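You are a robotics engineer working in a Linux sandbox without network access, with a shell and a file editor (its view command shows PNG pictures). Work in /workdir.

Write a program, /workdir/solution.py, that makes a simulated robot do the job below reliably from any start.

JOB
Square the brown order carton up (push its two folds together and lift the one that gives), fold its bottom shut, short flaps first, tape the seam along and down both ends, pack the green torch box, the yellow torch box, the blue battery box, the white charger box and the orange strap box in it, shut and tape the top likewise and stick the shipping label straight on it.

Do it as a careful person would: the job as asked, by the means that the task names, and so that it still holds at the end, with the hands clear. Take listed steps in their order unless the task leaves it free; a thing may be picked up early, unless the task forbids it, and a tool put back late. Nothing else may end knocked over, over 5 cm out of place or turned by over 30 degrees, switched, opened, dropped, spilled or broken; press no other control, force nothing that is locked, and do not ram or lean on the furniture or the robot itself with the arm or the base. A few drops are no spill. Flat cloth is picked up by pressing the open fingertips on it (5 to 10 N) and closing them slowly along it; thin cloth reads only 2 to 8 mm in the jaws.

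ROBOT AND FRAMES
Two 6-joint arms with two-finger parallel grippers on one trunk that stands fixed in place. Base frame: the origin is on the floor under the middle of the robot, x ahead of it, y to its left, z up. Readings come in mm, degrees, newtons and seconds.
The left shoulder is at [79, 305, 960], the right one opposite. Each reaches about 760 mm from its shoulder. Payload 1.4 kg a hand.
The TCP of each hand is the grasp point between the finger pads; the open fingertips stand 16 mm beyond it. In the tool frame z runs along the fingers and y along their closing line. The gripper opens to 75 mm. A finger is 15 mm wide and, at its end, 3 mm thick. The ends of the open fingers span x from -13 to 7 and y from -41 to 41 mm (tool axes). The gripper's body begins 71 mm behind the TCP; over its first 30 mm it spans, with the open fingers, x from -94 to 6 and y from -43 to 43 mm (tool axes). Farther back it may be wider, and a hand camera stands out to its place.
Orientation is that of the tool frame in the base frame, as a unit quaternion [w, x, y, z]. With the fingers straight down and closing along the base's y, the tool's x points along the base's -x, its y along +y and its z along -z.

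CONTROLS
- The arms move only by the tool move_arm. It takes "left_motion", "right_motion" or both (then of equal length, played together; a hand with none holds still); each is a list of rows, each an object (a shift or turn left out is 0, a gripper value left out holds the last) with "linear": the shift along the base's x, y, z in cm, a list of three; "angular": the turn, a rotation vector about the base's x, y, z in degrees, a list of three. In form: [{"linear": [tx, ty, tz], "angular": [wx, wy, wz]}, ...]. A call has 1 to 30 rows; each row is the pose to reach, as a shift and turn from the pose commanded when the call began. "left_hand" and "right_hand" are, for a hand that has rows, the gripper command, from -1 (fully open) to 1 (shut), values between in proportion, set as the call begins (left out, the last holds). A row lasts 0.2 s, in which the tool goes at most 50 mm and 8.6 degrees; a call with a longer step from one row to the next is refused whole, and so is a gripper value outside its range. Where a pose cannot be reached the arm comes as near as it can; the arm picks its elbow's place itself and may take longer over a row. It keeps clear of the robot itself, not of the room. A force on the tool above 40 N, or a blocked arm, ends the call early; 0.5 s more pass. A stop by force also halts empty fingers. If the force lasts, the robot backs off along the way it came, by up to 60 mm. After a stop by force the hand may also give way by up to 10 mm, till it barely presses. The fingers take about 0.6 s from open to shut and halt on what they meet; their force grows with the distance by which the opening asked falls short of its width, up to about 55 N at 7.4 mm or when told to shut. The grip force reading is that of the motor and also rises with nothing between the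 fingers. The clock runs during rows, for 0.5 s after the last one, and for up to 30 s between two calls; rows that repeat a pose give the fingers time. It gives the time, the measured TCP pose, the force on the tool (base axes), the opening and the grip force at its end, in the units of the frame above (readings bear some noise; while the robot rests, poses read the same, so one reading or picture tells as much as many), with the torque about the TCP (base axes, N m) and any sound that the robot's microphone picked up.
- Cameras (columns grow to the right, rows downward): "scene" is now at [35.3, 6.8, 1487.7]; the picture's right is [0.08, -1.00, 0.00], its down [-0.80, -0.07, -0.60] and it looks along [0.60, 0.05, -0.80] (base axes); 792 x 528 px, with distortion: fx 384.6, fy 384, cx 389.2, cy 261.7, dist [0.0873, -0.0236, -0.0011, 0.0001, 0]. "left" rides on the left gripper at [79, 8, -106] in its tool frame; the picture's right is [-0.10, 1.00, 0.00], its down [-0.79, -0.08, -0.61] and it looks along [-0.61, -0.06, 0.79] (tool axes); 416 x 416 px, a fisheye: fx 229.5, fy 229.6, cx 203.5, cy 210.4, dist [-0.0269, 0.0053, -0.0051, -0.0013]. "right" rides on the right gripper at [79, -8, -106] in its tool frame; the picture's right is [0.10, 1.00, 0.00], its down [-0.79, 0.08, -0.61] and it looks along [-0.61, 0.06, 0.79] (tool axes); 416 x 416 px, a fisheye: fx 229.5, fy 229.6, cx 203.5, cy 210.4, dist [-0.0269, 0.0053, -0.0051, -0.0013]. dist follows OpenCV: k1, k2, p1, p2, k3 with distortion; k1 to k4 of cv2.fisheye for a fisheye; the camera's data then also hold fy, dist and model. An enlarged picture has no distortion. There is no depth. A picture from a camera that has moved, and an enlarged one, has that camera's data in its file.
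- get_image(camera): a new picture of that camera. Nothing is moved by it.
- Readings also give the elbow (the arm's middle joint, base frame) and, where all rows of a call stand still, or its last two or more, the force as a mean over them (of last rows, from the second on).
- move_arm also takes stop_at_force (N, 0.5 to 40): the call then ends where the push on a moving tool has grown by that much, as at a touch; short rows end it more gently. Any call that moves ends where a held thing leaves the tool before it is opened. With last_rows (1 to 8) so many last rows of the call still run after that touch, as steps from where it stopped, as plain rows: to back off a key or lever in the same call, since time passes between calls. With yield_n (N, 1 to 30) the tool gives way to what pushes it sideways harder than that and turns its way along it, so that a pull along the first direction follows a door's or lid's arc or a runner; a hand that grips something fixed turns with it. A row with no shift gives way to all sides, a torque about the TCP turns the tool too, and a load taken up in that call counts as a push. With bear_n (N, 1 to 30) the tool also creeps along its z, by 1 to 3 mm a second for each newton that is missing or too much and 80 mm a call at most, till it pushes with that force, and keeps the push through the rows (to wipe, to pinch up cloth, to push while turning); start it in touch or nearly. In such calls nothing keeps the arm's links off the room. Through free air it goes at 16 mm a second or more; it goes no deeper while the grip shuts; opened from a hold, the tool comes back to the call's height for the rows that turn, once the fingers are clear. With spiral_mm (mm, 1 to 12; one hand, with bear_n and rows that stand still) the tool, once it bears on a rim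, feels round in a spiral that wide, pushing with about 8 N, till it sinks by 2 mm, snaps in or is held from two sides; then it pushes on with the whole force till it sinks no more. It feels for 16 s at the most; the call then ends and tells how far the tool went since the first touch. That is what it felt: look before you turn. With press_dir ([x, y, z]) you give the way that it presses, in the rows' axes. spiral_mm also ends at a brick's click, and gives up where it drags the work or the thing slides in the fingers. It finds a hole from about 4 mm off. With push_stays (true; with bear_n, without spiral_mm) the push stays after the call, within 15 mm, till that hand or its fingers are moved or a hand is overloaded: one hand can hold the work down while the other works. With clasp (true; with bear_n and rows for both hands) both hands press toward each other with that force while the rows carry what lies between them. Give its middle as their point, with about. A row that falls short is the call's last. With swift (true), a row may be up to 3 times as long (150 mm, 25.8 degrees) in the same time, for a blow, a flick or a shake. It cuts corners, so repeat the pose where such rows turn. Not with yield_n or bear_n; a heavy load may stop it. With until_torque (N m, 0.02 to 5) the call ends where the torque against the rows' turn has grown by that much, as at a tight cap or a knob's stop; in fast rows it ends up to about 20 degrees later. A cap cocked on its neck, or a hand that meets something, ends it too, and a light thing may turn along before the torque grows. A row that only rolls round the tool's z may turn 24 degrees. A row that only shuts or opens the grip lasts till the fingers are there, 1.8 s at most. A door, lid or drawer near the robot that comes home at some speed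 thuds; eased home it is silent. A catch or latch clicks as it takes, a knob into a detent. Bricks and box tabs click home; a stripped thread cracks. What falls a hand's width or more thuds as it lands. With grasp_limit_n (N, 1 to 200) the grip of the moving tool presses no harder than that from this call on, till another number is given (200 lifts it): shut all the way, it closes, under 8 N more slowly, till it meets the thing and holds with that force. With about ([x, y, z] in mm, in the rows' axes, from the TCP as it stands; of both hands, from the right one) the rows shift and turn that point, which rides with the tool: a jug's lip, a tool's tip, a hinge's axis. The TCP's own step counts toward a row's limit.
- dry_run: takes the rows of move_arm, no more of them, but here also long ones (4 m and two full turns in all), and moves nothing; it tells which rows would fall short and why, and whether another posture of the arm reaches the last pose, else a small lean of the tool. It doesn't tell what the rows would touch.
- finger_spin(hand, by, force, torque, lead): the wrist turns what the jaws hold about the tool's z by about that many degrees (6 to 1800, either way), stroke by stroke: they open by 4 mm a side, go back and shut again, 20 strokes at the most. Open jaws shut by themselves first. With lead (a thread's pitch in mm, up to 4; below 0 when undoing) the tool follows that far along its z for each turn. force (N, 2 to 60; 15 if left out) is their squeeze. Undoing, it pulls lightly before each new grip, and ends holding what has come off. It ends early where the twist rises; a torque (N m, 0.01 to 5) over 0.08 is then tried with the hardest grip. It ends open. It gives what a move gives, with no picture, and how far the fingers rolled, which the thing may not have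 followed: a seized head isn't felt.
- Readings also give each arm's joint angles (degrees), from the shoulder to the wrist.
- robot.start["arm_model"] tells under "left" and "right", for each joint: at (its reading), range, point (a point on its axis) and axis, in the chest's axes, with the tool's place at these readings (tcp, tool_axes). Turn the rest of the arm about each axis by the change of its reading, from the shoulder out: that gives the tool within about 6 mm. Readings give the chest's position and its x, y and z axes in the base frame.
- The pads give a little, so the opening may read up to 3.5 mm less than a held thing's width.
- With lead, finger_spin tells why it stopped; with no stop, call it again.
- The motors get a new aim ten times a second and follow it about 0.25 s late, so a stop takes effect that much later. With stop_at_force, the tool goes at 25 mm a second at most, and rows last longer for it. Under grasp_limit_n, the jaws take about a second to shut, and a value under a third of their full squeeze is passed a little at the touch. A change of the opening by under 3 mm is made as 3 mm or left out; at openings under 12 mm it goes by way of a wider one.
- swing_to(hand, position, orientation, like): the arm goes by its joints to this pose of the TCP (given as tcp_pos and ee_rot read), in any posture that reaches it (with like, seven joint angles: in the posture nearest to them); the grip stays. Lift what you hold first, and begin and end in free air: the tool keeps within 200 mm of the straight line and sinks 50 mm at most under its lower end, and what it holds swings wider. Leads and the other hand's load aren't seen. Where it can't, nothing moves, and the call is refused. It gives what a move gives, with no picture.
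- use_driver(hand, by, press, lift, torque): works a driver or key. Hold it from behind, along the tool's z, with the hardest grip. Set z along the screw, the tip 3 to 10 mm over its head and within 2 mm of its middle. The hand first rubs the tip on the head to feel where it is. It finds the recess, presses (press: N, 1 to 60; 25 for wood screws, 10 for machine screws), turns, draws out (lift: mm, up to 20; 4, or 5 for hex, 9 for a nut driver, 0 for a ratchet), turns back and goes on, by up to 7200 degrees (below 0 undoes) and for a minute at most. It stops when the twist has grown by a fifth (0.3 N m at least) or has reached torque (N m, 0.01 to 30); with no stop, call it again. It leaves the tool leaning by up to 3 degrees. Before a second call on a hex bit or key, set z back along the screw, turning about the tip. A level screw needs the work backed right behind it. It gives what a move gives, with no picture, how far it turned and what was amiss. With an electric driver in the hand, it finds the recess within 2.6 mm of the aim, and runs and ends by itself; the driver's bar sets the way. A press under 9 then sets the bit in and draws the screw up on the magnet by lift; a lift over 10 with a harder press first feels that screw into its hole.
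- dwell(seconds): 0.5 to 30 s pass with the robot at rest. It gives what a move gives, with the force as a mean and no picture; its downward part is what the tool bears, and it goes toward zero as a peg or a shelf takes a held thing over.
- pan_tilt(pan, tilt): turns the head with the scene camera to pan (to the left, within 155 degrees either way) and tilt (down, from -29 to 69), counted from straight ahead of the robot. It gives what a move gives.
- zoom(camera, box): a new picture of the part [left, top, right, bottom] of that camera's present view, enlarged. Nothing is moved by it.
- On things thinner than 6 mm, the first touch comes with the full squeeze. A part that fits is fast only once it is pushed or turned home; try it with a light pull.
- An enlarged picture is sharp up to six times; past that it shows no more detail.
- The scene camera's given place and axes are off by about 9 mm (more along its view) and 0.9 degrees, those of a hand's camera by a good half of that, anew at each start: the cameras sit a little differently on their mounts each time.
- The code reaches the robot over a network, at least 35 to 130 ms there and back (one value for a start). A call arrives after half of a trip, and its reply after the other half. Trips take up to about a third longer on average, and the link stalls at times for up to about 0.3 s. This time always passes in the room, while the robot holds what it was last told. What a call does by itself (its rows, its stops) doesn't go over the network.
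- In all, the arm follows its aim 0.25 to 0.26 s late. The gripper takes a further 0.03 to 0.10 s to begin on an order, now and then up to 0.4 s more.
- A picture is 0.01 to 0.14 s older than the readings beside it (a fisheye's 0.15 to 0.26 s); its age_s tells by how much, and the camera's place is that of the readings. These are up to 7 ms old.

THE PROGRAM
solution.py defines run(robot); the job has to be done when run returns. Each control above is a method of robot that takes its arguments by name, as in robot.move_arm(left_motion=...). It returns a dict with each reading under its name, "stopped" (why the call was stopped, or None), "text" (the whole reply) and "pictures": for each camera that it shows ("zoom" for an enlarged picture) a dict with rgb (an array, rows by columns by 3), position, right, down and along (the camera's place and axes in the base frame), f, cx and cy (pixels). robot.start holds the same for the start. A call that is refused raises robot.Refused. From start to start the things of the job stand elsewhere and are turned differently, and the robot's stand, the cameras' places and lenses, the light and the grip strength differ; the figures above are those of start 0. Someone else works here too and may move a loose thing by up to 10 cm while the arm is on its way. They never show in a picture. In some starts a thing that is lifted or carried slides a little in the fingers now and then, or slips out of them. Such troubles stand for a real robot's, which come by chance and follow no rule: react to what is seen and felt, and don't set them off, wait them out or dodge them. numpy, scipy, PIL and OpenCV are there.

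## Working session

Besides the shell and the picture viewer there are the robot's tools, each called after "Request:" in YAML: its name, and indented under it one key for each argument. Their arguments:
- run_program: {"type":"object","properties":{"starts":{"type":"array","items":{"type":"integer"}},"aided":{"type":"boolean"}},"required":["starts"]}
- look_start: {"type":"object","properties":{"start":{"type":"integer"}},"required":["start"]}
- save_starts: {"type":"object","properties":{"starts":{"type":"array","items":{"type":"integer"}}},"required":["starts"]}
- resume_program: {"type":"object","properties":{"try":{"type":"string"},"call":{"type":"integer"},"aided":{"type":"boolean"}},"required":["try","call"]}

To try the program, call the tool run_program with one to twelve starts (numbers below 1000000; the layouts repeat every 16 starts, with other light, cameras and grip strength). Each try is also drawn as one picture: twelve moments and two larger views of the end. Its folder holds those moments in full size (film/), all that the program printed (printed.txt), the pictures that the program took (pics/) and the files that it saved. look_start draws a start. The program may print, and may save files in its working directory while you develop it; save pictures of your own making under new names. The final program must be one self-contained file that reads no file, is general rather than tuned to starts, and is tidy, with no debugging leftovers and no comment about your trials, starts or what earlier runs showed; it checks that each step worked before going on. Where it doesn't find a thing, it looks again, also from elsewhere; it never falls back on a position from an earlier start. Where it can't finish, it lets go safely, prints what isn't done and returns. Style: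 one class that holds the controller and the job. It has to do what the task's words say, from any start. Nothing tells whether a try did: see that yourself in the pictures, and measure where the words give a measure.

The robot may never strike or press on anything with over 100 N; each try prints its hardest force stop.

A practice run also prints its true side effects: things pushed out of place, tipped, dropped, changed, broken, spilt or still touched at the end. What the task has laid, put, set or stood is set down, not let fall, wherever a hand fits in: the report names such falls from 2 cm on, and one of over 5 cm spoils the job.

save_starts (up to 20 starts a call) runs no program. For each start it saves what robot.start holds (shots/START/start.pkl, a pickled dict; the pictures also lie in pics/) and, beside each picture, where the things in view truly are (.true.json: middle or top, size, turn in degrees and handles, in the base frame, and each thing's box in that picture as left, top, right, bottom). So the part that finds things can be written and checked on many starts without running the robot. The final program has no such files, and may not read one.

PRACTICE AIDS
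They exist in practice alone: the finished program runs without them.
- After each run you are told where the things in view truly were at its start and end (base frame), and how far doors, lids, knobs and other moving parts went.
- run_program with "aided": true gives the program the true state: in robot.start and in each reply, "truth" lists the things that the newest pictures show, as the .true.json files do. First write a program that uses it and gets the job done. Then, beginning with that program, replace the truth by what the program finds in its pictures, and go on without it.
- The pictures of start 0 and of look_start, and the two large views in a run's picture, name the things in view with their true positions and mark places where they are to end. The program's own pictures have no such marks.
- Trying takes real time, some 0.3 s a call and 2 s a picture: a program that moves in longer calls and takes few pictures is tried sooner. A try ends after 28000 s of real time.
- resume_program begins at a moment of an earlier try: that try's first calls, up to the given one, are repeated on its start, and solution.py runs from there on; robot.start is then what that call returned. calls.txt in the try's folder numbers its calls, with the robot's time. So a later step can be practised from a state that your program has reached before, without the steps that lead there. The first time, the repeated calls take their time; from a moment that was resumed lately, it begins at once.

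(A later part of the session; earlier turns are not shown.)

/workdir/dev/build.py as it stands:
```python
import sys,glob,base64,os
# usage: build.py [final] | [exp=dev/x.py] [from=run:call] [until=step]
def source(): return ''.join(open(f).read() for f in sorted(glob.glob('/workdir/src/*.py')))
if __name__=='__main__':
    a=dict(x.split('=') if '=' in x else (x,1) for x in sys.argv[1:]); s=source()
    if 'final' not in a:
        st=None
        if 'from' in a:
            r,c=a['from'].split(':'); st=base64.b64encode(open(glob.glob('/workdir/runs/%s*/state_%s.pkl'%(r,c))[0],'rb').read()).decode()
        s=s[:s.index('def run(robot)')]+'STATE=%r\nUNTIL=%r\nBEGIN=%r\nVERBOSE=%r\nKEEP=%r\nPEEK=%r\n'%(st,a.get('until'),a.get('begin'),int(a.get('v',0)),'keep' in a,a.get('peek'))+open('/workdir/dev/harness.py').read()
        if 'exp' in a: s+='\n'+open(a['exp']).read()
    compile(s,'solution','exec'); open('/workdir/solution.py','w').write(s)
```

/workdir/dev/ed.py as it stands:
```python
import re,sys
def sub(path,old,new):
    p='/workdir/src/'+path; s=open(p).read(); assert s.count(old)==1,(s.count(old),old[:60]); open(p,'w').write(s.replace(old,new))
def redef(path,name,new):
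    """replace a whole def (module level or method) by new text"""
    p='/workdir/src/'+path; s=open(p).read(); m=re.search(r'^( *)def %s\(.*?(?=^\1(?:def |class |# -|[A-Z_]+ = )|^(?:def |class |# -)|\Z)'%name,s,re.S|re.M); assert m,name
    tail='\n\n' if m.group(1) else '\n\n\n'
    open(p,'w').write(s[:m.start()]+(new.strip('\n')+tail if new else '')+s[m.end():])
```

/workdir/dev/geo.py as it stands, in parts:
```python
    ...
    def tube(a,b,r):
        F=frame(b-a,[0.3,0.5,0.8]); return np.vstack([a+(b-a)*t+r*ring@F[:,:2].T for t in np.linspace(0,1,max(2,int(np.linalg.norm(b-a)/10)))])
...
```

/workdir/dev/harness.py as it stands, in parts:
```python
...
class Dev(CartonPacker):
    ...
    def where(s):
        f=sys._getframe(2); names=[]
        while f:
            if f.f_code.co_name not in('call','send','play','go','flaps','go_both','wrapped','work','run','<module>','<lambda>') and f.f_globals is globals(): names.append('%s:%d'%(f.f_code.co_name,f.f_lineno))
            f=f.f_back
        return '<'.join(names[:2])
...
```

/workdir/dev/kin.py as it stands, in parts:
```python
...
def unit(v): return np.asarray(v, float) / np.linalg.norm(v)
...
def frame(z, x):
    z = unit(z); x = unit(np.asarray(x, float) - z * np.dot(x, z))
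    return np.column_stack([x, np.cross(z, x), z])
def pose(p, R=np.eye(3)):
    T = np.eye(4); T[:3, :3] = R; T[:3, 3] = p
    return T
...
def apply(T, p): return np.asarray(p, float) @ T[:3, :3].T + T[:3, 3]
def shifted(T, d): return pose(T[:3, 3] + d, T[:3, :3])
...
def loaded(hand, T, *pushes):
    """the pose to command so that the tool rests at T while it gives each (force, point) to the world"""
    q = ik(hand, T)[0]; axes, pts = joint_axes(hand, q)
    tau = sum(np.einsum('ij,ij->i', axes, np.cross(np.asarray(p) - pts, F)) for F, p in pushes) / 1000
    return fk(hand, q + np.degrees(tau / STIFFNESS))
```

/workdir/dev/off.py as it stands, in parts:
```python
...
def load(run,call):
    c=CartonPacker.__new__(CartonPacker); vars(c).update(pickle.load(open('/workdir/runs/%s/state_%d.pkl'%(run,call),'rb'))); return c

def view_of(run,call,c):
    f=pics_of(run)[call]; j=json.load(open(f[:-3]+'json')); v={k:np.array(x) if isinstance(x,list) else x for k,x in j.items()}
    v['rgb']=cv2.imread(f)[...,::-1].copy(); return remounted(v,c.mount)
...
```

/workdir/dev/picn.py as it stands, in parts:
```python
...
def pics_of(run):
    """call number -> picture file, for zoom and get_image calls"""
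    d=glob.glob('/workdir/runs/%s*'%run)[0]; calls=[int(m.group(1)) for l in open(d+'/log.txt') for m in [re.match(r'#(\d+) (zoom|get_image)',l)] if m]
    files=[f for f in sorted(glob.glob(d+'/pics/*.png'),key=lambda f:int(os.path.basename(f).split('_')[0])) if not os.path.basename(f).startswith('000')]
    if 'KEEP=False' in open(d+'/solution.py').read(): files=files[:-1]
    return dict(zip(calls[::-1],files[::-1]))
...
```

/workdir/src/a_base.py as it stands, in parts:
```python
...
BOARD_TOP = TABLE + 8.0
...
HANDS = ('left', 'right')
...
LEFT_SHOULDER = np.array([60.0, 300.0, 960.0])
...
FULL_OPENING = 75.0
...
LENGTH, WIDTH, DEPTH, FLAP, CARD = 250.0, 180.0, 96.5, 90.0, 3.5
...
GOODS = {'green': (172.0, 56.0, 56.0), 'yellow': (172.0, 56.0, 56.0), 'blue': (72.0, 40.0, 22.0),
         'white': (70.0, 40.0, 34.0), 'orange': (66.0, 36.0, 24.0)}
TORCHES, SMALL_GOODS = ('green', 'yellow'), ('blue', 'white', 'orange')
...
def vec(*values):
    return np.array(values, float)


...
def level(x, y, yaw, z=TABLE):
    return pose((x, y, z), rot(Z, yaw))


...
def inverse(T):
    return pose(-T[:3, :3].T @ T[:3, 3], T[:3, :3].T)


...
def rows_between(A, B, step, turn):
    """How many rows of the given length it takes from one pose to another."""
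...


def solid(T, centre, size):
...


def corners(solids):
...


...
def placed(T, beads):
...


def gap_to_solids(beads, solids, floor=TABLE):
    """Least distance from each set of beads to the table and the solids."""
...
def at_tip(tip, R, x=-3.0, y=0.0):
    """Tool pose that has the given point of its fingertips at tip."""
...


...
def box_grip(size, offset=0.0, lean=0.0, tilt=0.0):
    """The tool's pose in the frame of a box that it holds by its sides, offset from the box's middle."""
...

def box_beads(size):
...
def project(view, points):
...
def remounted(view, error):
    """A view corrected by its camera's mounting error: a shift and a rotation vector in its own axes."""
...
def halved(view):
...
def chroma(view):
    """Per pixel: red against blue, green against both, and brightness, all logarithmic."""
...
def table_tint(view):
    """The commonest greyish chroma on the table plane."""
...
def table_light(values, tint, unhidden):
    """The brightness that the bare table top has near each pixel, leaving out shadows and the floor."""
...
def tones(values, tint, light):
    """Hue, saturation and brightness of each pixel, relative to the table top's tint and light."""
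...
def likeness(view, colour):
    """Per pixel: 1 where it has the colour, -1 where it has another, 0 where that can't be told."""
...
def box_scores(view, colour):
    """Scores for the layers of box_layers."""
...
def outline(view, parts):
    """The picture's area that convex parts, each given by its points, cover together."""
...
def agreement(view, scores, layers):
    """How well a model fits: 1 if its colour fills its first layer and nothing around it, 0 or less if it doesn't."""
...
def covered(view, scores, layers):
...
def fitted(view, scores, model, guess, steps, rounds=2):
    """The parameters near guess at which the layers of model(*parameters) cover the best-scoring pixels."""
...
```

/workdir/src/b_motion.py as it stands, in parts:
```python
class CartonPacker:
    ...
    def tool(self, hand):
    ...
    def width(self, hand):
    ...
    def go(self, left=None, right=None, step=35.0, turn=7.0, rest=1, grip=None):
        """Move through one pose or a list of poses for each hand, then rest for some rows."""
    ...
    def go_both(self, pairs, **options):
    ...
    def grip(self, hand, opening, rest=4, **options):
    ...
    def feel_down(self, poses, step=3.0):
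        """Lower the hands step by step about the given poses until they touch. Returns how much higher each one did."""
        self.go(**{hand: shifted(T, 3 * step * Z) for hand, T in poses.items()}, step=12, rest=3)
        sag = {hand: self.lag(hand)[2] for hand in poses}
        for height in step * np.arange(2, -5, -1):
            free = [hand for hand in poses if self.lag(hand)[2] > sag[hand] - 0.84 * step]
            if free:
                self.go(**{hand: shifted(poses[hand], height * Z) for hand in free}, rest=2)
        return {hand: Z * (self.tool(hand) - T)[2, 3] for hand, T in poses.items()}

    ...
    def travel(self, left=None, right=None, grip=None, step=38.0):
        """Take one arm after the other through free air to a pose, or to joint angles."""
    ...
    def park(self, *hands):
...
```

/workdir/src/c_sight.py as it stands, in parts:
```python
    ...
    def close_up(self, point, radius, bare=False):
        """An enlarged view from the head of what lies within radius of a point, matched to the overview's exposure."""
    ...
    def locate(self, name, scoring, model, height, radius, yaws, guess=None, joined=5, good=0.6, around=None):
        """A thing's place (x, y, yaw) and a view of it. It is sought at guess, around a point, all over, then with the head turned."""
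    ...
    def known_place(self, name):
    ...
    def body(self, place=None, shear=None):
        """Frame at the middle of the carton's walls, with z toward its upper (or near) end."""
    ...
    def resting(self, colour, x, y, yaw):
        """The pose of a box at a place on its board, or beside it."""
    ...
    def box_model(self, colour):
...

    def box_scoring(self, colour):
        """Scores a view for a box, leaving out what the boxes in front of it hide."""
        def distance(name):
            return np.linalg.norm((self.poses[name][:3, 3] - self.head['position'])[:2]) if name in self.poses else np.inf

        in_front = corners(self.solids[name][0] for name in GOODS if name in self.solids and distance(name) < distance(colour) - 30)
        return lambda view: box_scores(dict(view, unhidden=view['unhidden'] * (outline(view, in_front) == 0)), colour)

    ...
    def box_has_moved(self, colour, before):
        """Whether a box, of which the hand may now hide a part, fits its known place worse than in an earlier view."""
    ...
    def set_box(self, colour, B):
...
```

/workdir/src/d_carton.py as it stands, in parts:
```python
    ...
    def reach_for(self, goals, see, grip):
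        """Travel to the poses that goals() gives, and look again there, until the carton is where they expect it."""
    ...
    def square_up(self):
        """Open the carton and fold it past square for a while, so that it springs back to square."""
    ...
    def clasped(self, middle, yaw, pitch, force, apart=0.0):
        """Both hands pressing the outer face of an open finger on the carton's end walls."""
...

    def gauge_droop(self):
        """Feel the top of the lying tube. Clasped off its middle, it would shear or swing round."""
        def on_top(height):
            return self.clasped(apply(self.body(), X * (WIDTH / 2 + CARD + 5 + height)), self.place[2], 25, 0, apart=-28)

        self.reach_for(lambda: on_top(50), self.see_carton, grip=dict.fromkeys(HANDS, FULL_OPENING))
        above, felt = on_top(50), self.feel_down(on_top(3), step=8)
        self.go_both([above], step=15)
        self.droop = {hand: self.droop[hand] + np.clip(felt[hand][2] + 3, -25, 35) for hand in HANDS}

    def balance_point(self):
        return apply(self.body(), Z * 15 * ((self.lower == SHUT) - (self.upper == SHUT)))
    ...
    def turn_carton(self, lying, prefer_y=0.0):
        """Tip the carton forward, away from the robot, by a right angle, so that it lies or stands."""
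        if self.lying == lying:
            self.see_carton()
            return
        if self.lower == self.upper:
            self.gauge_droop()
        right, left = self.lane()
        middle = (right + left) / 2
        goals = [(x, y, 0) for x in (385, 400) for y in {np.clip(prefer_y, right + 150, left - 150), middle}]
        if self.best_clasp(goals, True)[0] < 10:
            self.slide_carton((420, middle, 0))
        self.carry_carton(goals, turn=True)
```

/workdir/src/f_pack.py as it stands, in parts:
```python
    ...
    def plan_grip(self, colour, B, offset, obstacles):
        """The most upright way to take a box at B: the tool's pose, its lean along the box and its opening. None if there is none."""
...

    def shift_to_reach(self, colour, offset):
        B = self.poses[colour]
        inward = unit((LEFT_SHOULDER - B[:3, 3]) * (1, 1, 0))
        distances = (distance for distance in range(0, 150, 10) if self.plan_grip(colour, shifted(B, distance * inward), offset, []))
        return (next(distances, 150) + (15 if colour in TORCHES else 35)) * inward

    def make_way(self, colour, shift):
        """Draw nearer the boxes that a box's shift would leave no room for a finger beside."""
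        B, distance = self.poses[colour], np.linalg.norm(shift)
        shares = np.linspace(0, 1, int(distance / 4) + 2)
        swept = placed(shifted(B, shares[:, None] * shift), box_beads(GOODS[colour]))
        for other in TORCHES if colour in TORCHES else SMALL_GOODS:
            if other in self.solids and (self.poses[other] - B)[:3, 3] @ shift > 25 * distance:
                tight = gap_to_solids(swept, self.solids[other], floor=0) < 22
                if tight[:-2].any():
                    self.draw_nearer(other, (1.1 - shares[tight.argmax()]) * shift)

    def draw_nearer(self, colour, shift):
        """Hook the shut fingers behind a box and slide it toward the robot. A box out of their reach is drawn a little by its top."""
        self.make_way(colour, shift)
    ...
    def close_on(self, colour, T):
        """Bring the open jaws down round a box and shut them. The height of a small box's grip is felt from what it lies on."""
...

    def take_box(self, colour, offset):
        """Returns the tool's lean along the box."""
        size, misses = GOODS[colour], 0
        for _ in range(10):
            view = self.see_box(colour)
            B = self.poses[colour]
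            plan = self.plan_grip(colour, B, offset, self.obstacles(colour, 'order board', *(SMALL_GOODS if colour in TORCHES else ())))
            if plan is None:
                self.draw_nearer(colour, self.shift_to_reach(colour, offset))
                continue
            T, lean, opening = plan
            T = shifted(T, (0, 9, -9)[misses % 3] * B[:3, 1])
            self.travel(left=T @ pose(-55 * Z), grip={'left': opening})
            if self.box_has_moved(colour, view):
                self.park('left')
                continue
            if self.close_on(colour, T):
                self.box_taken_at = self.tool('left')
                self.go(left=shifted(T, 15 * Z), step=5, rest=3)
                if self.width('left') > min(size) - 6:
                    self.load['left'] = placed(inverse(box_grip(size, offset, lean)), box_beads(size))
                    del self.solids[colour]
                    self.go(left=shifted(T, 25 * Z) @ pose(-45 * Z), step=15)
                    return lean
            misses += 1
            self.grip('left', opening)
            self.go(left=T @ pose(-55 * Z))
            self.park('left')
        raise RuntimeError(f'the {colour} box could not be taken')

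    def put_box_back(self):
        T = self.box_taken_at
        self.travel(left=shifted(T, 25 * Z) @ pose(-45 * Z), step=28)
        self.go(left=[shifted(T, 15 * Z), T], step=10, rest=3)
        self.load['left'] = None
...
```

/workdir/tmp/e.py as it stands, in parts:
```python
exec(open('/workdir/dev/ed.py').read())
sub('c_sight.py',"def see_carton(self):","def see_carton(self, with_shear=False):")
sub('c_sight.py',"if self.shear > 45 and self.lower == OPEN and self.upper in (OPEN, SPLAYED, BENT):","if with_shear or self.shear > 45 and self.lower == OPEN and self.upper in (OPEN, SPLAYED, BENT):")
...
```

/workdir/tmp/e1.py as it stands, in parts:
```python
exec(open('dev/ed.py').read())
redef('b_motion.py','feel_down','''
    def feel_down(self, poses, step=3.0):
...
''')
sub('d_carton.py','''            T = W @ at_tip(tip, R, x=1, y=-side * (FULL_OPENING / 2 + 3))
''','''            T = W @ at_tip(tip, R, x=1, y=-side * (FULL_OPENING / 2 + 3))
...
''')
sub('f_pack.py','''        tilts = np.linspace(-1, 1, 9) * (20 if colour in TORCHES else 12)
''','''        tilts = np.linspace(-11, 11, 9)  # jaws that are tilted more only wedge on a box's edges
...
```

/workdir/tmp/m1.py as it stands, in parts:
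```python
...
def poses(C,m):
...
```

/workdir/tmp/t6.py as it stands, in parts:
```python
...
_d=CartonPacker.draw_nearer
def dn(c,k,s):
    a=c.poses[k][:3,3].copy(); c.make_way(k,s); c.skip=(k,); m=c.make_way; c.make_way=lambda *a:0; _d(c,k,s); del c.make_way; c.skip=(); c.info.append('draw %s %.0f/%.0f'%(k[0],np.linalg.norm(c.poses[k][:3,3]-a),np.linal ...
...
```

```bash
cd /workdir; python3 dev/picn.py 4 330 159_start80:178,179,180,182 159_start68:152,154,185,187; sed -n 400,616p src/a_base.py | grep -A22 -E "^def (box_scores|agreement|covered|likeness|in_sight|fitted)"
```

```text
def likeness(view, colour):
    """Per pixel: 1 where it has the colour, -1 where it has another, 0 where that can't be told."""
    _, saturation, light = view['tones']
    score = np.ones_like(light)
    for values, (low, high), soft in zip(view['tones'], COLOURS[colour], (3, min(0.12, abs(COLOURS[colour][1][0]) / 2), 0.1)):
        score = np.minimum(score, np.minimum(values - low, high - values) / soft)
    score = score.clip(-1, 1)
    if colour == 'slate':
        score[(score < 0) & ((saturation > 0.1) | (light < -0.7) | (light > 0.25))] = 0
    elif colour not in ('brown', 'red'):
        score = cv2.morphologyEx(score, cv2.MORPH_CLOSE, np.ones((view['print'],) * 2))
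    return score * view['unhidden']


def coloured(colour):
    return lambda view: [likeness(view, colour)]


def in_large_patch(view, mask, area):
    """Per pixel: whether it belongs to a patch of the mask that covers more than an area on the table."""
    _, labels, stats, middles = cv2.connectedComponentsWithStats(mask.astype(np.uint8))
    depths = (on_plane(view, middles, TABLE) - view['position']) @ view['along']
    return mask & (stats[:, cv2.CC_STAT_AREA] * (depths / view['f']) ** 2 > area)[labels]
--
def box_scores(view, colour):
    """Scores for the layers of box_layers."""
    score, dark, pale = likeness(view, colour), likeness(view, 'dark'), likeness(view, 'white').clip(0)
    if colour == 'blue':
        score = np.maximum(score, likeness(view, 'pale blue'))
        score[in_large_patch(view, np.maximum(score, likeness(view, 'deep blue')) > 0, 6000)] = -1
    shaded = -0.3 * dark - 0.4 * pale if colour == 'white' else 0.7 * score.clip(0)
    return [np.maximum(score, 0.5 * (dark.clip(0) + pale - 1.2 * view['unhidden'])), 0.5 * (dark.clip(0) - score.clip(0)), shaded]


def outline(view, parts):
    """The picture's area that convex parts, each given by its points, cover together."""
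    cover = np.zeros(view['rgb'].shape[:2], np.uint8)
    for points in parts:
        hull = cv2.convexHull(np.round(16 * project(view, points).clip(-2000, 3000)).astype(np.int32))
        cv2.fillConvexPoly(cover, hull, 255, cv2.LINE_AA, 4)
    return cover


def agreement(view, scores, layers):
    """How well a model fits: 1 if its colour fills its first layer and nothing around it, 0 or less if it doesn't."""
    insides = [outline(view, parts) > 127 for parts in layers]
    whole = np.any(insides, 0).astype(np.uint8)
    ring = cv2.dilate(whole, np.ones((11, 11))) > cv2.dilate(whole, np.ones((5, 5)))
    values = scores[0][insides[0]]
    return 1.15 * values.sum() / (np.abs(values).sum() + 0.15 * len(values) + 1) - 2 * scores[0][ring].clip(0).sum() / (ring.sum() + 1)


def covered(view, scores, layers):
    return sum(outline(view, parts).ravel() @ score.ravel() for parts, score in zip(layers, scores)) / 255


def in_sight(view, layers):
    """The share of a model's first layer that nothing of the robot hides."""
    cover = outline(view, layers[0])
    return (cover * view['unhidden']).sum() / (cover.sum() + 1)


def fitted(view, scores, model, guess, steps, rounds=2):
    """The parameters near guess at which the layers of model(*parameters) cover the best-scoring pixels."""
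    steps, move = np.asarray(steps, float), np.zeros(len(steps))
    for size in (1.0, -0.4)[:rounds]:
        simplex = move + size * np.vstack([np.zeros(len(steps)), np.eye(len(steps))])
        move = minimize(lambda move: 0.5 * move @ move - covered(view, scores, model(*(guess + move * steps))), move,
                        method='Nelder-Mead', options=dict(initial_simplex=simplex, xatol=0.03, fatol=1e9, maxfev=500)).x
    return guess + move * steps


def patches(view, score, height, size):
    """Middles of the largest patches of a colour over the table, joined across gaps of a given size."""
    joined = cv2.morphologyEx((score > 0.3).astype(np.uint8), cv2.MORPH_CLOSE, np.ones((size, size)))
    _, _, stats, middles = cv2.connectedComponentsWithStats(joined)
    order = 1 + np.argsort(-stats[1:, cv2.CC_STAT_AREA])
    points = on_plane(view, middles[order[stats[order, cv2.CC_STAT_AREA] > 25]], height)
    return points[(points[:, 0] > 120) & (points[:, 0] < 1000) & (np.abs(points[:, 1]) < 800)][:10]
```

View /workdir/tmp/s.png

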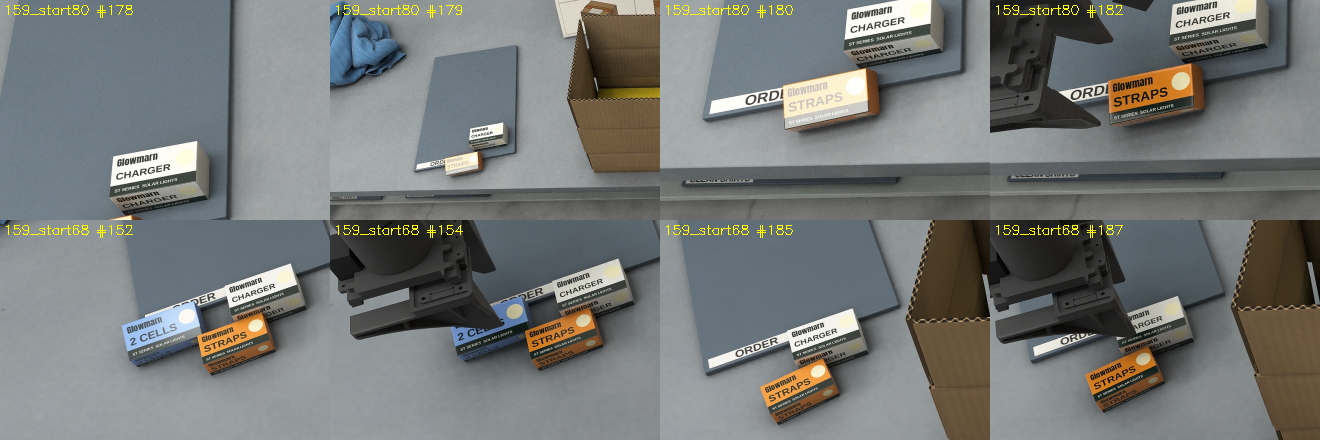

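```bash
cd /workdir; sed -n 400,616p src/a_base.py | grep -A14 -E "^def (chroma|tones)"; cat > tmp/gl.py <<'E'
exec(open('dev/off.py').read())
def tones_at(run,call,pts):
    c=load(run,call-1); c.robot=None; v=view_of(run,call,c)
    c.call=lambda *a,**k:{'pictures':{'zoom':dict(json.load(open(pics_of(run)[call][:-3]+'json')),rgb=v['rgb'])}}
    v=halved(v); val=chroma(v); t=tones(val,c.tint,np.median(val[...,2])*np.ones(val.shape[:2],np.float32))
    for n,p in pts.items():
        g=np.array([np.add(p,(i,j,0)) for i in range(-6,12,2) for j in range(-25,26,3)]); px=project(v,g).astype(int)
        print(run,call,n,[np.percentile(x[px[:,1],px[:,0]],(25,50,75)).round(2) for x in t])
tones_at('159_start80',179,{'orange':(378,398,769),'white':(437,358,782)})
tones_at('159_start68',185,{'orange':(439,293,764),'white':(491,296,774)})
E
python3 tmp/gl.py; ls shots | wc -l; ls shots/100 shots/100/pics
```

```text
def chroma(view):
    """Per pixel: red against blue, green against both, and brightness, all logarithmic."""
    red, green, blue = np.moveaxis(np.log(view['rgb'].astype(np.float32) + 4), -1, 0)
    return cv2.GaussianBlur(np.dstack([red - blue, green - (red + blue) / 2, (red + green + blue) / 3]), (0, 0), 0.6)


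def table_tint(view):
    """The commonest greyish chroma on the table plane."""
    values, seen = sampled(view, cv2.blur(chroma(view), (3, 3)), table_grid(8.0)[:-15])
    values = values[seen & (np.abs(values[..., 0]) < 0.35) & (np.abs(values[..., 1]) < 0.12) & (values[..., 2] > 4.3)]
    trials = np.arange(-0.35, 0.35, 0.005)
    near = np.abs(values[:, :1] - trials) < 0.025
    return np.median(values[near[:, near.sum(0).argmax()], :2], 0)


--
def tones(values, tint, light):
    """Hue, saturation and brightness of each pixel, relative to the table top's tint and light."""
    warm, green = np.moveaxis(values[..., :2] - tint, -1, 0)
    brightness = values[..., 2] + (4 * (values[..., 2] - 5.5)).clip(0)  # what reads as full white is brighter still
    return (np.degrees(np.arctan2(green, warm)) + 90) % 360 - 90, np.hypot(warm, green), brightness - light


def likeness(view, colour):
    """Per pixel: 1 where it has the colour, -1 where it has another, 0 where that can't be told."""
    _, saturation, light = view['tones']
    score = np.ones_like(light)
    for values, (low, high), soft in zip(view['tones'], COLOURS[colour], (3, min(0.12, abs(COLOURS[colour][1][0]) / 2), 0.1)):
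        score = np.minimum(score, np.minimum(values - low, high - values) / soft)
    score = score.clip(-1, 1)
    if colour == 'slate':
159_start80 179 orange [array([2.3 , 5.9 , 7.93]), array([0.18, 0.2 , 0.22]), array([0.55, 0.61, 0.63])]
159_start80 179 white [array([-5.96, -2.08,  7.86]), array([0.06, 0.07, 0.08]), array([0.28, 0.55, 0.73])]
159_start68 185 orange [array([-0.62,  8.04,  8.33]), array([0.1 , 0.77, 1.28]), array([-0.51, -0.06,  0.21])]
159_start68 185 white [array([-5.57, -2.32, 12.49]), array([0.08, 0.08, 0.09]), array([0.12, 0.71, 0.78])]
56
shots/100:
pics
start.pkl

shots/100/pics:
000_left.json
000_left.png
000_left.true.json
000_right.json
000_right.png
000_right.true.json
000_scene.json
000_scene.png
000_scene.true.json
```

```bash
cd /workdir; cat > tmp/gl2.py <<'E'
exec(open('dev/off.py').read())
out=[]
for d in sorted(glob.glob('shots/*')):
    f=d+'/pics/000_scene'; j=json.load(open(f+'.json')); v={k:np.array(x) if isinstance(x,list) else x for k,x in j.items()}; v['rgb']=cv2.imread(f+'.png')[...,::-1].copy()
    u=json.load(open(f+'.true.json')); u=u if isinstance(u,list) else u['things']; w=[x for x in u if x['name'].startswith('white')]
    if not w: continue
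    v=remounted(v,np.zeros(6)); val=chroma(v); tint=table_tint(v); light=table_light(val,tint,np.ones(val.shape[:2],np.float32)); t=tones(val,tint,light)
    l,tp,r,b=[int(x) for x in w[0]['box']]; s=[x[tp:b,l:r] for x in t]; m=s[2]>max(0.2,np.percentile(s[2],80))
    if m.sum()>10: out.append((np.median(s[1][m]),np.median(s[0][m]),np.median(s[2][m]),int(d[6:])))
print(np.array(sorted(out)[-10:]),len(out))
E
python3 tmp/gl2.py
```

```text
[[  0.1    2.29   0.45 113.  ]
 [  0.1   -1.22   0.43 136.  ]
 [  0.1    5.33   0.39 110.  ]
 [  0.11  -0.98   0.42 128.  ]
 [  0.11   5.25   0.43 112.  ]
 [  0.11  -1.55   0.4  132.  ]
 [  0.12  -4.6    0.37 139.  ]
 [  0.12  -9.11   0.43  10.  ]
 [  0.12   2.72   0.47   8.  ]
 [  0.14  -4.12   0.39 117.  ]] 56
```

```bash
cd /workdir; cat > tmp/e2.py <<'E'
exec(open('dev/ed.py').read())
sub('b_motion.py','np.arange(2, -5, -1)','np.arange(2, -6, -1)')
redef('d_carton.py','gauge_droop','''
    def gauge_droop(self):
        """Feel the top of the lying tube. Clasped off its middle, it would shear or swing round."""
        def on_top(height, apart=-28):
            return self.clasped(apply(self.body(), X * (WIDTH / 2 + CARD + 5 + height)), self.place[2], 25, 0, apart)

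        self.reach_for(lambda: on_top(55), self.see_carton, grip=dict.fromkeys(HANDS, FULL_OPENING))
        felt = self.feel_down(on_top(3), step=8)
        self.droop = {hand: np.clip(self.droop[hand] + felt[hand][2] + 3, -35, 35) for hand in HANDS}
        self.go_both([on_top(35), on_top(35, 50), on_top(-30, 50)], step=18, rest=0)
''')
sub('d_carton.py','''        if self.lower == self.upper:
            self.gauge_droop()
''','''        if self.lower == self.upper:
            self.square_up()
            self.gauge_droop()
''')
redef('f_pack.py','shift_to_reach','''
    def neighbours(self, colour):
        """The boxes on the table that are of the same kind: fingers that take a torch box stay above the small ones."""
        return [other for other in (TORCHES if colour in TORCHES else SMALL_GOODS) if other != colour and other in self.solids]

    def clearing_move(self, colour, offset):
        """Which box to slide, and how, to bring a box within reach and leave room for the fingers beside it."""
        B, names = self.poses[colour], self.neighbours(colour)
        inward = unit((LEFT_SHOULDER - B[:3, 3]) * (1, 1, 0))
        reach = next((distance for distance in range(0, 150, 5) if self.plan_grip(colour, shifted(B, distance * inward), offset, [])), 150)
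        nearest_x = corners(self.solids['order board'])[0][:, 0].min()
        for distance, name, axis, sign in itertools.product(() if reach else (20, 35, 55, 80), (colour, *names), (0, 1), (1, -1)):
            shift = sign * distance * self.poses[name][:3, axis]
            moved = {**self.poses, name: shifted(self.poses[name], shift)}
            if shift @ inward < -0.3 * distance or moved[name][0, 3] < nearest_x and shift[0] < -10:
                continue
            if gap_to_solids(placed(moved[name], box_beads(GOODS[name])), self.obstacles(name, 'order board'), floor=0) > -6 and self.plan_grip(
                    colour, moved[colour], offset, [solid(moved[other], (0, 0, 0), np.add(GOODS[other], 8)) for other in names]):
                return name, shift
        return colour, (reach + (12 if reach and colour in TORCHES else 30)) * inward
''')
redef('f_pack.py','make_way','''
    def make_way(self, colour, shift):
        """Slide on ahead the boxes that a box's shift would run into, or leave no room for a finger beside."""
        B, distance = self.poses[colour], np.linalg.norm(shift)
        shares = np.linspace(0, 1, int(distance / 4) + 2)
        swept = placed(shifted(B, shares[:, None] * shift), box_beads(GOODS[colour]))
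        for other in GOODS:
            if other in self.solids and (self.poses[other] - B)[:3, 3] @ shift > 25 * distance:
                gaps = gap_to_solids(swept, self.solids[other], floor=0)
                tight = gaps < min(gaps[0] - 1, (22 if other in TORCHES else 14) if other in self.neighbours(colour) else 0)
                if tight[:-2].any():
                    self.slide_box(other, (1 - shares[tight.argmax()]) * shift)
''')
redef('f_pack.py','draw_nearer','''
    def slide_box(self, colour, shift):
        """Hook the shut fingers behind a box and draw it along. Where they cannot get behind it, they draw it a little by its top."""
        self.make_way(colour, shift)
        self.see_box(colour)
        B, size, back = self.poses[colour], np.array(GOODS[colour]), -unit(shift)
        edge = np.min(size[:2] / 2 / (np.abs(back @ B[:3, :2]) + 1e-6))
        obstacles, options = self.obstacles(colour, 'order board'), []
        for beyond, slant, side in itertools.product((9, 5, 0, -5, -14), range(20, 72, 4), (1, -1)):
            tip = B[:3, 3] + (edge + beyond) * back + (size[2] / 2 - max(0, beyond) / 2) * Z
            T = at_tip(tip, frame(back * np.tan(np.radians(slant)) - Z, side * np.cross(Z, back)))
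            room = self.room('left', np.array([T, shifted(T, 30 * Z), shifted(T, shift / 3)]), obstacles, 0).min()
            options.append((1.5 * min(room, 6) + beyond - 0.1 * slant - 99 * (room < -3), beyond, T, tip))
        merit, beyond, T, tip = max(options, key=lambda option: option[0])
        if merit < -50:
            raise RuntimeError(f'the {colour} box is out of reach')
        distance, press = (np.linalg.norm(shift), -2.2 * Z) if beyond >= 5 else (min(np.linalg.norm(shift), 35), -3.5 * Z)
        self.travel(left=shifted(T, 30 * Z), grip={'left': 0})
        self.go(left=[T, loaded('left', T, (press, tip))], step=10, rest=2)
        start, pull = self.tool('left'), 0.0
        for _ in range(3):
            lacking = distance + 3 + (self.tool('left') - start)[:3, 3] @ back
            if lacking > 3:
                pull += min(lacking, 25) if pull else lacking
                self.go(left=loaded('left', shifted(T, -pull * back), (press - 2 * back, tip - pull * back)), step=8, rest=2)
        self.go(left=[shifted(T, (5 - distance) * back + height * Z) for height in (0, 50)], step=20)
        self.set_box(colour, shifted(B, -distance * back))
        self.park('left')
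        self.see_box(colour)
''')
redef('f_pack.py','take_box','''
    def take_box(self, colour, offset):
        """Returns the tool's lean along the box."""
        size, misses, aimed_at = GOODS[colour], 0, pose()
        for attempt in range(10):
            for other in self.neighbours(colour) if attempt else ():
                self.see_box(other)
            view = self.see_box(colour)
            B = self.poses[colour]
            plan = self.plan_grip(colour, B, offset, self.obstacles(colour, 'order board', *(SMALL_GOODS if colour in TORCHES else ())))
            if plan is None:
                self.slide_box(*self.clearing_move(colour, offset))
                continue
            T, lean, opening = plan
            T = shifted(T, (0, 9, -9)[misses % 3] * B[:3, 1])
            self.travel(left=T @ pose(-55 * Z), grip={'left': opening})
            seen_there_again, aimed_at = rows_between(aimed_at, B, 4, 4) < 1, B
            if not seen_there_again and self.box_has_moved(colour, view):
                self.park('left')
                continue
            if self.close_on(colour, T):
                self.box_taken_at = self.tool('left')
                self.go(left=shifted(T, 15 * Z), step=5, rest=3)
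                if self.width('left') > min(size) - 6:
                    self.load['left'] = placed(inverse(box_grip(size, offset, lean)), box_beads(size))
                    del self.solids[colour]
                    self.go(left=shifted(T, 25 * Z) @ pose(-45 * Z), step=15)
                    return lean
            misses += 1
            self.grip('left', opening)
            self.go(left=T @ pose(-55 * Z))
            self.park('left')
        raise RuntimeError(f'the {colour} box could not be taken')
''')
redef('c_sight.py','box_scoring','''
    def box_scoring(self, colour, glaring=False):
        """Scores a view for a box, leaving out what the boxes in front of it hide. A glaring top looks white."""
        def distance(name):
            return np.linalg.norm((self.poses[name][:3, 3] - self.head['position'])[:2]) if name in self.poses else np.inf

        def scoring(view):
            view = dict(view, unhidden=view['unhidden'] * (outline(view, masked) == 0))
            top, *others = box_scores(view, colour)
            near_colour = cv2.dilate(likeness(view, colour), np.ones((int(view['f'] / 14),) * 2)) > 0.5
            return [np.maximum(top, likeness(view, 'white') * near_colour) if glaring else top, *others]

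        masked = corners(self.solids[name][0] for name in GOODS
                         if name in self.solids and name != colour and (glaring or distance(name) < distance(colour) - 30))
        return scoring
''')
redef('c_sight.py','see_box','''
    def see_box(self, colour, glaring=False):
        length, _, height = GOODS[colour]
        others = [self.poses[name][:3, 3] for name in GOODS if name in self.solids]
        try:
            place, view = self.locate(colour + ' box', self.box_scoring(colour, glaring), self.box_model(colour), BOARD_TOP + height / 2,
                                      length / 2 + 50, range(0, 360, 20), self.known_place(colour), good=0.45,
                                      around=np.mean(others, 0) if others else None)
        except RuntimeError:
            if glaring:
                raise
            return self.see_box(colour, glaring=True)
        self.set_box(colour, self.resting(colour, *place))
        return view
''')
sub('c_sight.py','''            near_colour = cv2.dilate(likeness(view, colour), np.ones((int(view['f'] / 14),) * 2)) > 0.5
            return [np.maximum(top, likeness(view, 'white') * near_colour) if glaring else top, *others]
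''','''            if glaring:
                near_colour = cv2.dilate(likeness(view, colour), np.ones((int(view['f'] / 7),) * 2)) > 0.5
                top = np.where(near_colour, np.maximum(top, likeness(view, 'white')), top)
            return [top, *others]
''')
E
python3 tmp/e2.py; sed -i 's/draw_nearer/slide_box/g' tmp/t6.py; sed -i "s/def dn(c,k,s):/def dn(c,k,s):/" tmp/t6.py; timeout 550 python3 tmp/t6.py 0 4 8 11 13 1 7 10 | cut -c1-330
cat > tmp/gl3.py <<'E'
exec(open('dev/off.py').read())
run,call='159_start80',180
c=load(run,call-1); c.set_box('white',level(437,358,-78,765)); c.set_box('orange',level(385,400,-78,760))
def cl(control,**k):
    f=pics_of(run)[call]; v={k:np.array(x) if isinstance(x,list) else x for k,x in json.load(open(f[:-3]+'json')).items()}; v['rgb']=cv2.imread(f)[...,::-1].copy(); return {'pictures':{'zoom':v}}
c.call=cl; v=c.close_up(vec(365,395,765),85)
for g in (False,True):
    s=c.box_scoring('orange',g)(v); m=c.box_model('orange')
    p=max((fitted(v,s,m,vec(385,400,-78+t),(8,8,4)) for t in (0,180)),key=lambda p:covered(v,s,m(*p))); print(g,p,agreement(v,s,m(*p)))
E
python3 tmp/gl3.py
```

```text
0 70.0 draw o 16/16,draw b 32/32,draw w 32/32,draw y 59/59,draw g 67/67,g 0/11,y 0/0,b 0/0,w 0/0,o 0/0 10s travel:1956: ik=4
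4 70.0 draw o 91/91,draw b 106/106,draw w 106/106,draw y 134/134,draw g 142/142,g 0/11,y 0/0,b 0/0,w 0/0,o 0/0 12s travel:1870: ik=5; slide_box:1871: ik=4; slide_box:1877: yellow=-25; slide_box:1878: yellow=-17; take_box:1921: ik=5; travel:1956: ik=4
8 70.0 draw y 19/19,draw g 27/27,g -7/11,y -7/0,b 0/0,w 0/0,o 0/0 8s descend:755: ik=4; close_on:1893: ik=4; take_box:1917: ik=3; take_box:1921: ik=2; travel:1956: ik=3
11 70.0 draw y 27/27,draw g 42/42,g 14/8,y 14/0,b 0/0,draw w 85/85,w 14/0,o 14/0 9s travel:1870: ik=4; take_box:1921: ik=5
13 70.0 draw y 30/30,draw g 37/37,g -7/10,y 7/8,b 7/2,w 0/0,o 0/0 9s travel:1910: ik=2; descend:752: ik=2; descend:755: ik=2; close_on:1893: ik=2; take_box:1917: ik=2; take_box:1921: ik=2; travel:1956: ik=3
1 70.0 g 0/0,y 0/5,draw b 70/70,b 0/8,draw w 75/75,w 0/8,draw o 140/140,o 0/8 9s travel:1870: ik=5; slide_box:1871: order board=-8; slide_box:1877: order board=-10; slide_box:1878: order board=-3
7 70.0 g 0/0,draw y 22/22,y 0/11,draw b 115/115,b 0/5,draw w 115/115,w 0/8,draw o 180/180,o 0/8 10s slide_box:1871: order board=-15; slide_box:1877: order board=-15; slide_box:1878: order board=-2
10 70.0 g 0/0,y 7/2,b 0/10,draw w 75/75,w 14/5,draw o 65/65,o 7/10 9s take_box:1921: ik=4; travel:1956: ik=5; slide_box:1877: order board=-7
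False [370.24 380.64 -77.52] -0.3537323098735986
True [382.5  385.76 104.81] 0.8731972575187683
```

```bash
cd /workdir; cat dev/e98.py; python3 dev/build.py exp=dev/e98.py; mkdir -p bak; cp -r src bak/src_160
```

```text
_t=Dev.tape_seam
def _tape(s):
    _t(s)
    try: ends(s)
    except RuntimeError as e: s.say('ends failed',e); s.park()
Dev.tape_seam=_tape
```

Request:
run_program:
  starts: [144,145,147,148,150,151,152,154,155,157,158,159]
  aided: true

```text
start 144: the program ran to its end; ended at 948 s after 591 calls; force stops 0; side effects: none; picture: runs/160_start144/film.png
truly, at the start (base frame, mm): green torch box middle [663.0, 458.0, 776.0], turned -79.0 degrees; brown order carton inside top [474.0, 135.0, 833.0], turned -100.0 degrees; yellow torch box middle [575.0, 441.0, 776.0], turned -79.0 degrees; blue battery box middle [486.0, 476.0, 759.0], turned -79.0 degrees; white charger box middle [506.0, 374.0, 765.0], turned -79.0 degrees; orange strap box middle [427.0, 412.0, 760.0], turned -79.0 degrees; shipping label middle [631.0, -421.0, 823.0], turned -92.0 degrees; brown order carton back bottom flap middle [393.0, -33.0, 752.0], turned to 0.0 degrees (shut 90.0, open 0.0); brown order carton back wall middle [485.0, -49.0, 752.0], turned to 178.0 degrees (shut 90.0, open 0.0); brown order carton front bottom flap middle [423.0, 144.0, 742.0], turned to 0.0 degrees (shut 90.0, open 0.0); brown order carton left bottom flap middle [433.0, 178.0, 749.0], turned to 0.0 degrees (shut 90.0, open 0.0); brown order carton left wall middle [522.0, 163.0, 749.0], turned to 2.0 degrees (shut 90.0, open 0.0); brown order carton back top flap middle [578.0, -65.0, 752.0], turned to 0.0 degrees (shut 90.0, open 0.0); order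 board middle [545.0, 435.0, 744.0], turned -79.0 degrees; brown order carton front top flap middle [608.0, 112.0, 742.0], turned to 0.0 degrees (shut 90.0, open 0.0); brown order carton left top flap middle [610.0, 148.0, 749.0], turned to 0.0 degrees (shut 90.0, open 0.0)
truly, at the end (base frame, mm): brown order carton middle [471.0, 62.0, 790.0], turned -91.0 degrees; green torch box middle [441.0, 57.0, 775.0], turned 89.0 degrees; brown order carton inside top [379.0, 64.0, 748.0], turned -91.0 degrees; blue battery box middle [378.0, 16.0, 758.0], turned 88.0 degrees; white charger box middle [380.0, 107.0, 764.0], turned 89.0 degrees; shipping label middle [631.0, -421.0, 823.0], turned -92.0 degrees
truly, parts that move: brown order carton back bottom flap turns from 90 (shut) to 0 (open) degrees: 0 at the start, -14.7 to 90.3 on the way, 89.9 at the end; brown order carton back wall turns from 90 (shut) to 0 (open) degrees: 178 at the start, 45 to 178 on the way, 88.3 at the end; brown order carton front bottom flap turns from 90 (shut) to 0 (open) degrees: 0 at the start, -12.2 to 90.3 on the way, 90 at the end; brown order carton left bottom flap turns from 90 (shut) to 0 (open) degrees: 0 at the start, 0 to 102.7 on the way, 89.7 at the end; brown order carton left wall turns from 90 (shut) to 0 (open) degrees: 2 at the start, 2 to 135 on the way, 91.7 at the end; brown order carton back top flap turns from 90 (shut) to 0 (open) degrees: 0 at the start, 0 to 15.9 on the way, 2.2 at the end; brown order carton front top flap turns from 90 (shut) to 0 (open) degrees: 0 at the start, -0.7 to 2.9 on the way, 0.7 at the end; brown order carton left top flap turns from 90 (shut) to 0 (open) degrees: 0 at the start, 0 to 1.3 on the way, 0.4 at the end
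#240 see_box orange [475.6 -22.8 752. ] err [  94.6 -420.8   -6. ] -8.4
#411 see_box orange [386.5 106.7 752. ] err [   5.5 -291.3   -6. ] -10.9
#411 see_box orange [386.5 106.7 752. ] err [   5.5 -291.3   -6. ] -10.9
#434 see_box orange [386.5 106.7 752. ] err [   5.5 -291.3   -6. ] -10.8
#434 see_box orange [386.5 106.7 752. ] err [   5.5 -291.3   -6. ] -10.8
#434 Trouble ('the orange box is out of reach') slide_box:1868<take_box:1906<pack_box:1997
Trouble in trying to pack the orange box: the orange box is out of reach
#462 see_box orange [386.6 106.6 752. ] err [   5.6 -291.4   -6. ] -11.5
#462 see_box orange [386.6 106.6 752. ] err [   5.6 -291.4   -6. ] -11.5
#484 see_box orange [386.7 106.9 752. ] err [   5.7 -291.1   -6. ] -11.1
#484 see_box orange [386.7 106.9 752. ] err [   5.7 -291.1   -6. ] -11.1
#484 Trouble ('the orange box is out of reach') slide_box:1868<take_box:1906<pack_box:1997
Trouble in trying to pack the orange box: the orange box is out of reach
#512 see_box orange [386.7 106.6 752. ] err [   5.7 -291.4   -6. ] -11.6
#512 see_box orange [386.7 106.6 752. ] err [   5.7 -291.4   -6. ] -11.6
#534 see_box orange [386.6 106.6 752. ] err [   5.6 -291.4   -6. ] -11.4
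#534 see_box orange [386.6 106.6 752. ] err [   5.6 -291.4   -6. ] -11.4
#534 Trouble ('the orange box is out of reach') slide_box:1868<take_box:1906<pack_box:1997
Trouble in trying to pack the orange box: the orange box is out of reach
#562 see_box orange [386.6 106.7 752. ] err [   5.6 -291.3   -6. ] -11.4
#562 see_box orange [386.6 106.7 752. ] err [   5.6 -291.3   -6. ] -11.4
#585 see_box orange [386.7 106.8 752. ] err [   5.7 -291.2   -6. ] -11.4
#585 see_box orange [386.7 106.8 752. ] err [   5.7 -291.2   -6. ] -11.4
#585 Trouble ('the orange box is out of reach') slide_box:1868<take_box:1906<pack_box:1997
Trouble in trying to pack the orange box: the orange box is out of reach
Not done: pack the orange box; fold the top shut; tape the top; put the tape gun back; lay the label on the carton; rub the label down
#589 END step 12 t=945 cpu=132

start 145: the program ran to its end; ended at 1272 s after 613 calls; force stops 0; side effects: none; picture: runs/160_start145/film.png
truly, at the start (base frame, mm): green torch box middle [487.0, 437.0, 776.0], turned 117.0 degrees; brown order carton inside top [349.0, 174.0, 833.0], turned -83.0 degrees; yellow torch box middle [568.0, 477.0, 776.0], turned 117.0 degrees; blue battery box middle [662.0, 467.0, 759.0], turned 117.0 degrees; white charger box middle [616.0, 560.0, 765.0], turned 117.0 degrees; orange strap box middle [702.0, 544.0, 760.0], turned 117.0 degrees; shipping label middle [542.0, -360.0, 823.0], turned -85.0 degrees; brown order carton back bottom flap middle [321.0, -12.0, 752.0], turned to 0.0 degrees (shut 90.0, open 0.0); brown order carton front bottom flap middle [298.0, 167.0, 742.0], turned to 0.0 degrees (shut 90.0, open 0.0); brown order carton back wall middle [414.0, 1.0,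 752.0], turned to 178.0 degrees (shut 90.0, open 0.0); brown order carton left bottom flap middle [297.0, 202.0, 749.0], turned to 0.0 degrees (shut 90.0, open 0.0); brown order carton left wall middle [387.0, 214.0, 749.0], turned to 2.0 degrees (shut 90.0, open 0.0); brown order carton back top flap middle [507.0, 13.0, 752.0], turned to 0.0 degrees (shut 90.0, open 0.0); brown order carton left top flap middle [476.0, 225.0, 749.0], turned to 0.0 degrees (shut 90.0, open 0.0); brown order carton front top flap middle [484.0, 191.0, 742.0], turned to 0.0 degrees (shut 90.0, open 0.0); red tape gun middle [462.0, -212.0, 777.0], turned 5.0 degrees
truly, at the end (base frame, mm): brown order carton middle [525.0, -20.0, 790.0], turned -82.0 degrees; shipping label middle [392.0, -37.0, 840.0], turned 8.0 degrees
truly, parts that move: brown order carton back bottom flap turns from 90 (shut) to 0 (open) degrees: 0 at the start, -15.6 to 90.3 on the way, 90 at the end; brown order carton front bottom flap turns from 90 (shut) to 0 (open) degrees: 0 at the start, -12.7 to 90 on the way, 90 at the end; brown order carton back wall turns from 90 (shut) to 0 (open) degrees: 178 at the start, 45 to 178 on the way, 89.4 at the end; brown order carton left bottom flap turns from 90 (shut) to 0 (open) degrees: 0 at the start, 0 to 104 on the way, 89.7 at the end; brown order carton left wall turns from 90 (shut) to 0 (open) degrees: 2 at the start, 2 to 135 on the way, 90.6 at the end; brown order carton back top flap turns from 90 (shut) to 0 (open) degrees: 0 at the start, -12.7 to 90.3 on the way, 90.2 at the end; brown order carton left top flap turns from 90 (shut) to 0 (open) degrees: 0 at the start, 0 to 99.1 on the way, 90 at the end; brown order carton front top flap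 turns from 90 (shut) to 0 (open) degrees: 0 at the start, -13 to 90.3 on the way, 89.9 at the end
#146 ! fold_from_open:1477<fold_flaps:1510 ['stopped in row 18 (left hand): the held thing left the tool; the commanded pose is now the measured one']
The carton is packed, taped and labelled.
#611 END step 18 t=1269 cpu=90

start 147: the program ran to its end; ended at 1168 s after 577 calls; force stops 0; side effects: none; picture: runs/160_start147/film.png
truly, at the start (base frame, mm): green torch box middle [641.0, 411.0, 776.0], turned -104.0 degrees; brown order carton inside top [487.0, 130.0, 833.0], turned -90.0 degrees; yellow torch box middle [554.0, 433.0, 776.0], turned -104.0 degrees; blue battery box middle [489.0, 503.0, 759.0], turned -104.0 degrees; white charger box middle [464.0, 402.0, 765.0], turned -104.0 degrees; orange strap box middle [409.0, 469.0, 760.0], turned -104.0 degrees; shipping label middle [625.0, -410.0, 823.0], turned -90.0 degrees; brown order carton back bottom flap middle [436.0, -50.0, 752.0], turned to 0.0 degrees (shut 90.0, open 0.0); brown order carton right bottom flap middle [440.0, -85.0, 745.0], turned to -0.0 degrees (shut 90.0, open 0.0); brown order carton front bottom flap middle [436.0, 130.0, 742.0], turned to 0.0 degrees (shut 90.0, open 0.0); brown order carton left bottom flap middle [440.0, 165.0, 749.0], turned to 0.0 degrees (shut 90.0, open 0.0); brown order carton back wall middle [529.0, -50.0, 752.0], turned to 178.0 degrees (shut 90.0, open 0.0); brown order carton left wall middle [529.0, 165.0, 749.0], turned to 2.0 degrees (shut 90.0, open 0.0); brown order carton back top flap middle [623.0, -50.0, 752.0], turned to 0.0 degrees (shut 90.0, open 0.0); red tape gun middle [559.0, -255.0, 777.0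], turned 0.0 degrees; brown order carton front top flap middle [623.0, 130.0, 742.0], turned to 0.0 degrees (shut 90.0, open 0.0)
truly, at the end (base frame, mm): brown order carton middle [538.0, -22.0, 790.0], turned -85.0 degrees; shipping label middle [404.0, -33.0, 840.0], turned 4.0 degrees
truly, parts that move: brown order carton back bottom flap turns from 90 (shut) to 0 (open) degrees: 0 at the start, 0 to 90.3 on the way, 90 at the end; brown order carton right bottom flap turns from 90 (shut) to 0 (open) degrees: -0 at the start, -0 to 114.7 on the way, 89.7 at the end; brown order carton front bottom flap turns from 90 (shut) to 0 (open) degrees: 0 at the start, -1.4 to 90.3 on the way, 90 at the end; brown order carton left bottom flap turns from 90 (shut) to 0 (open) degrees: 0 at the start, 0 to 101.4 on the way, 89.7 at the end; brown order carton back wall turns from 90 (shut) to 0 (open) degrees: 178 at the start, 45 to 178 on the way, 90.4 at the end; brown order carton left wall turns from 90 (shut) to 0 (open) degrees: 2 at the start, 2 to 135 on the way, 89.6 at the end; brown order carton back top flap turns from 90 (shut) to 0 (open) degrees: 0 at the start, -13.4 to 90.3 on the way, 90.2 at the end; brown order carton front top flap turns from 90 (shut) to 0 (open) degrees: 0 at the start, -14.4 to 90.3 on the way, 89.9 at the end
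The carton is packed, taped and labelled.
#575 END step 18 t=1164 cpu=80

start 148: the program ran to its end; ended at 1383 s after 646 calls; force stops 1, the hardest at 40 N; side effects: none; picture: runs/160_start148/film.png
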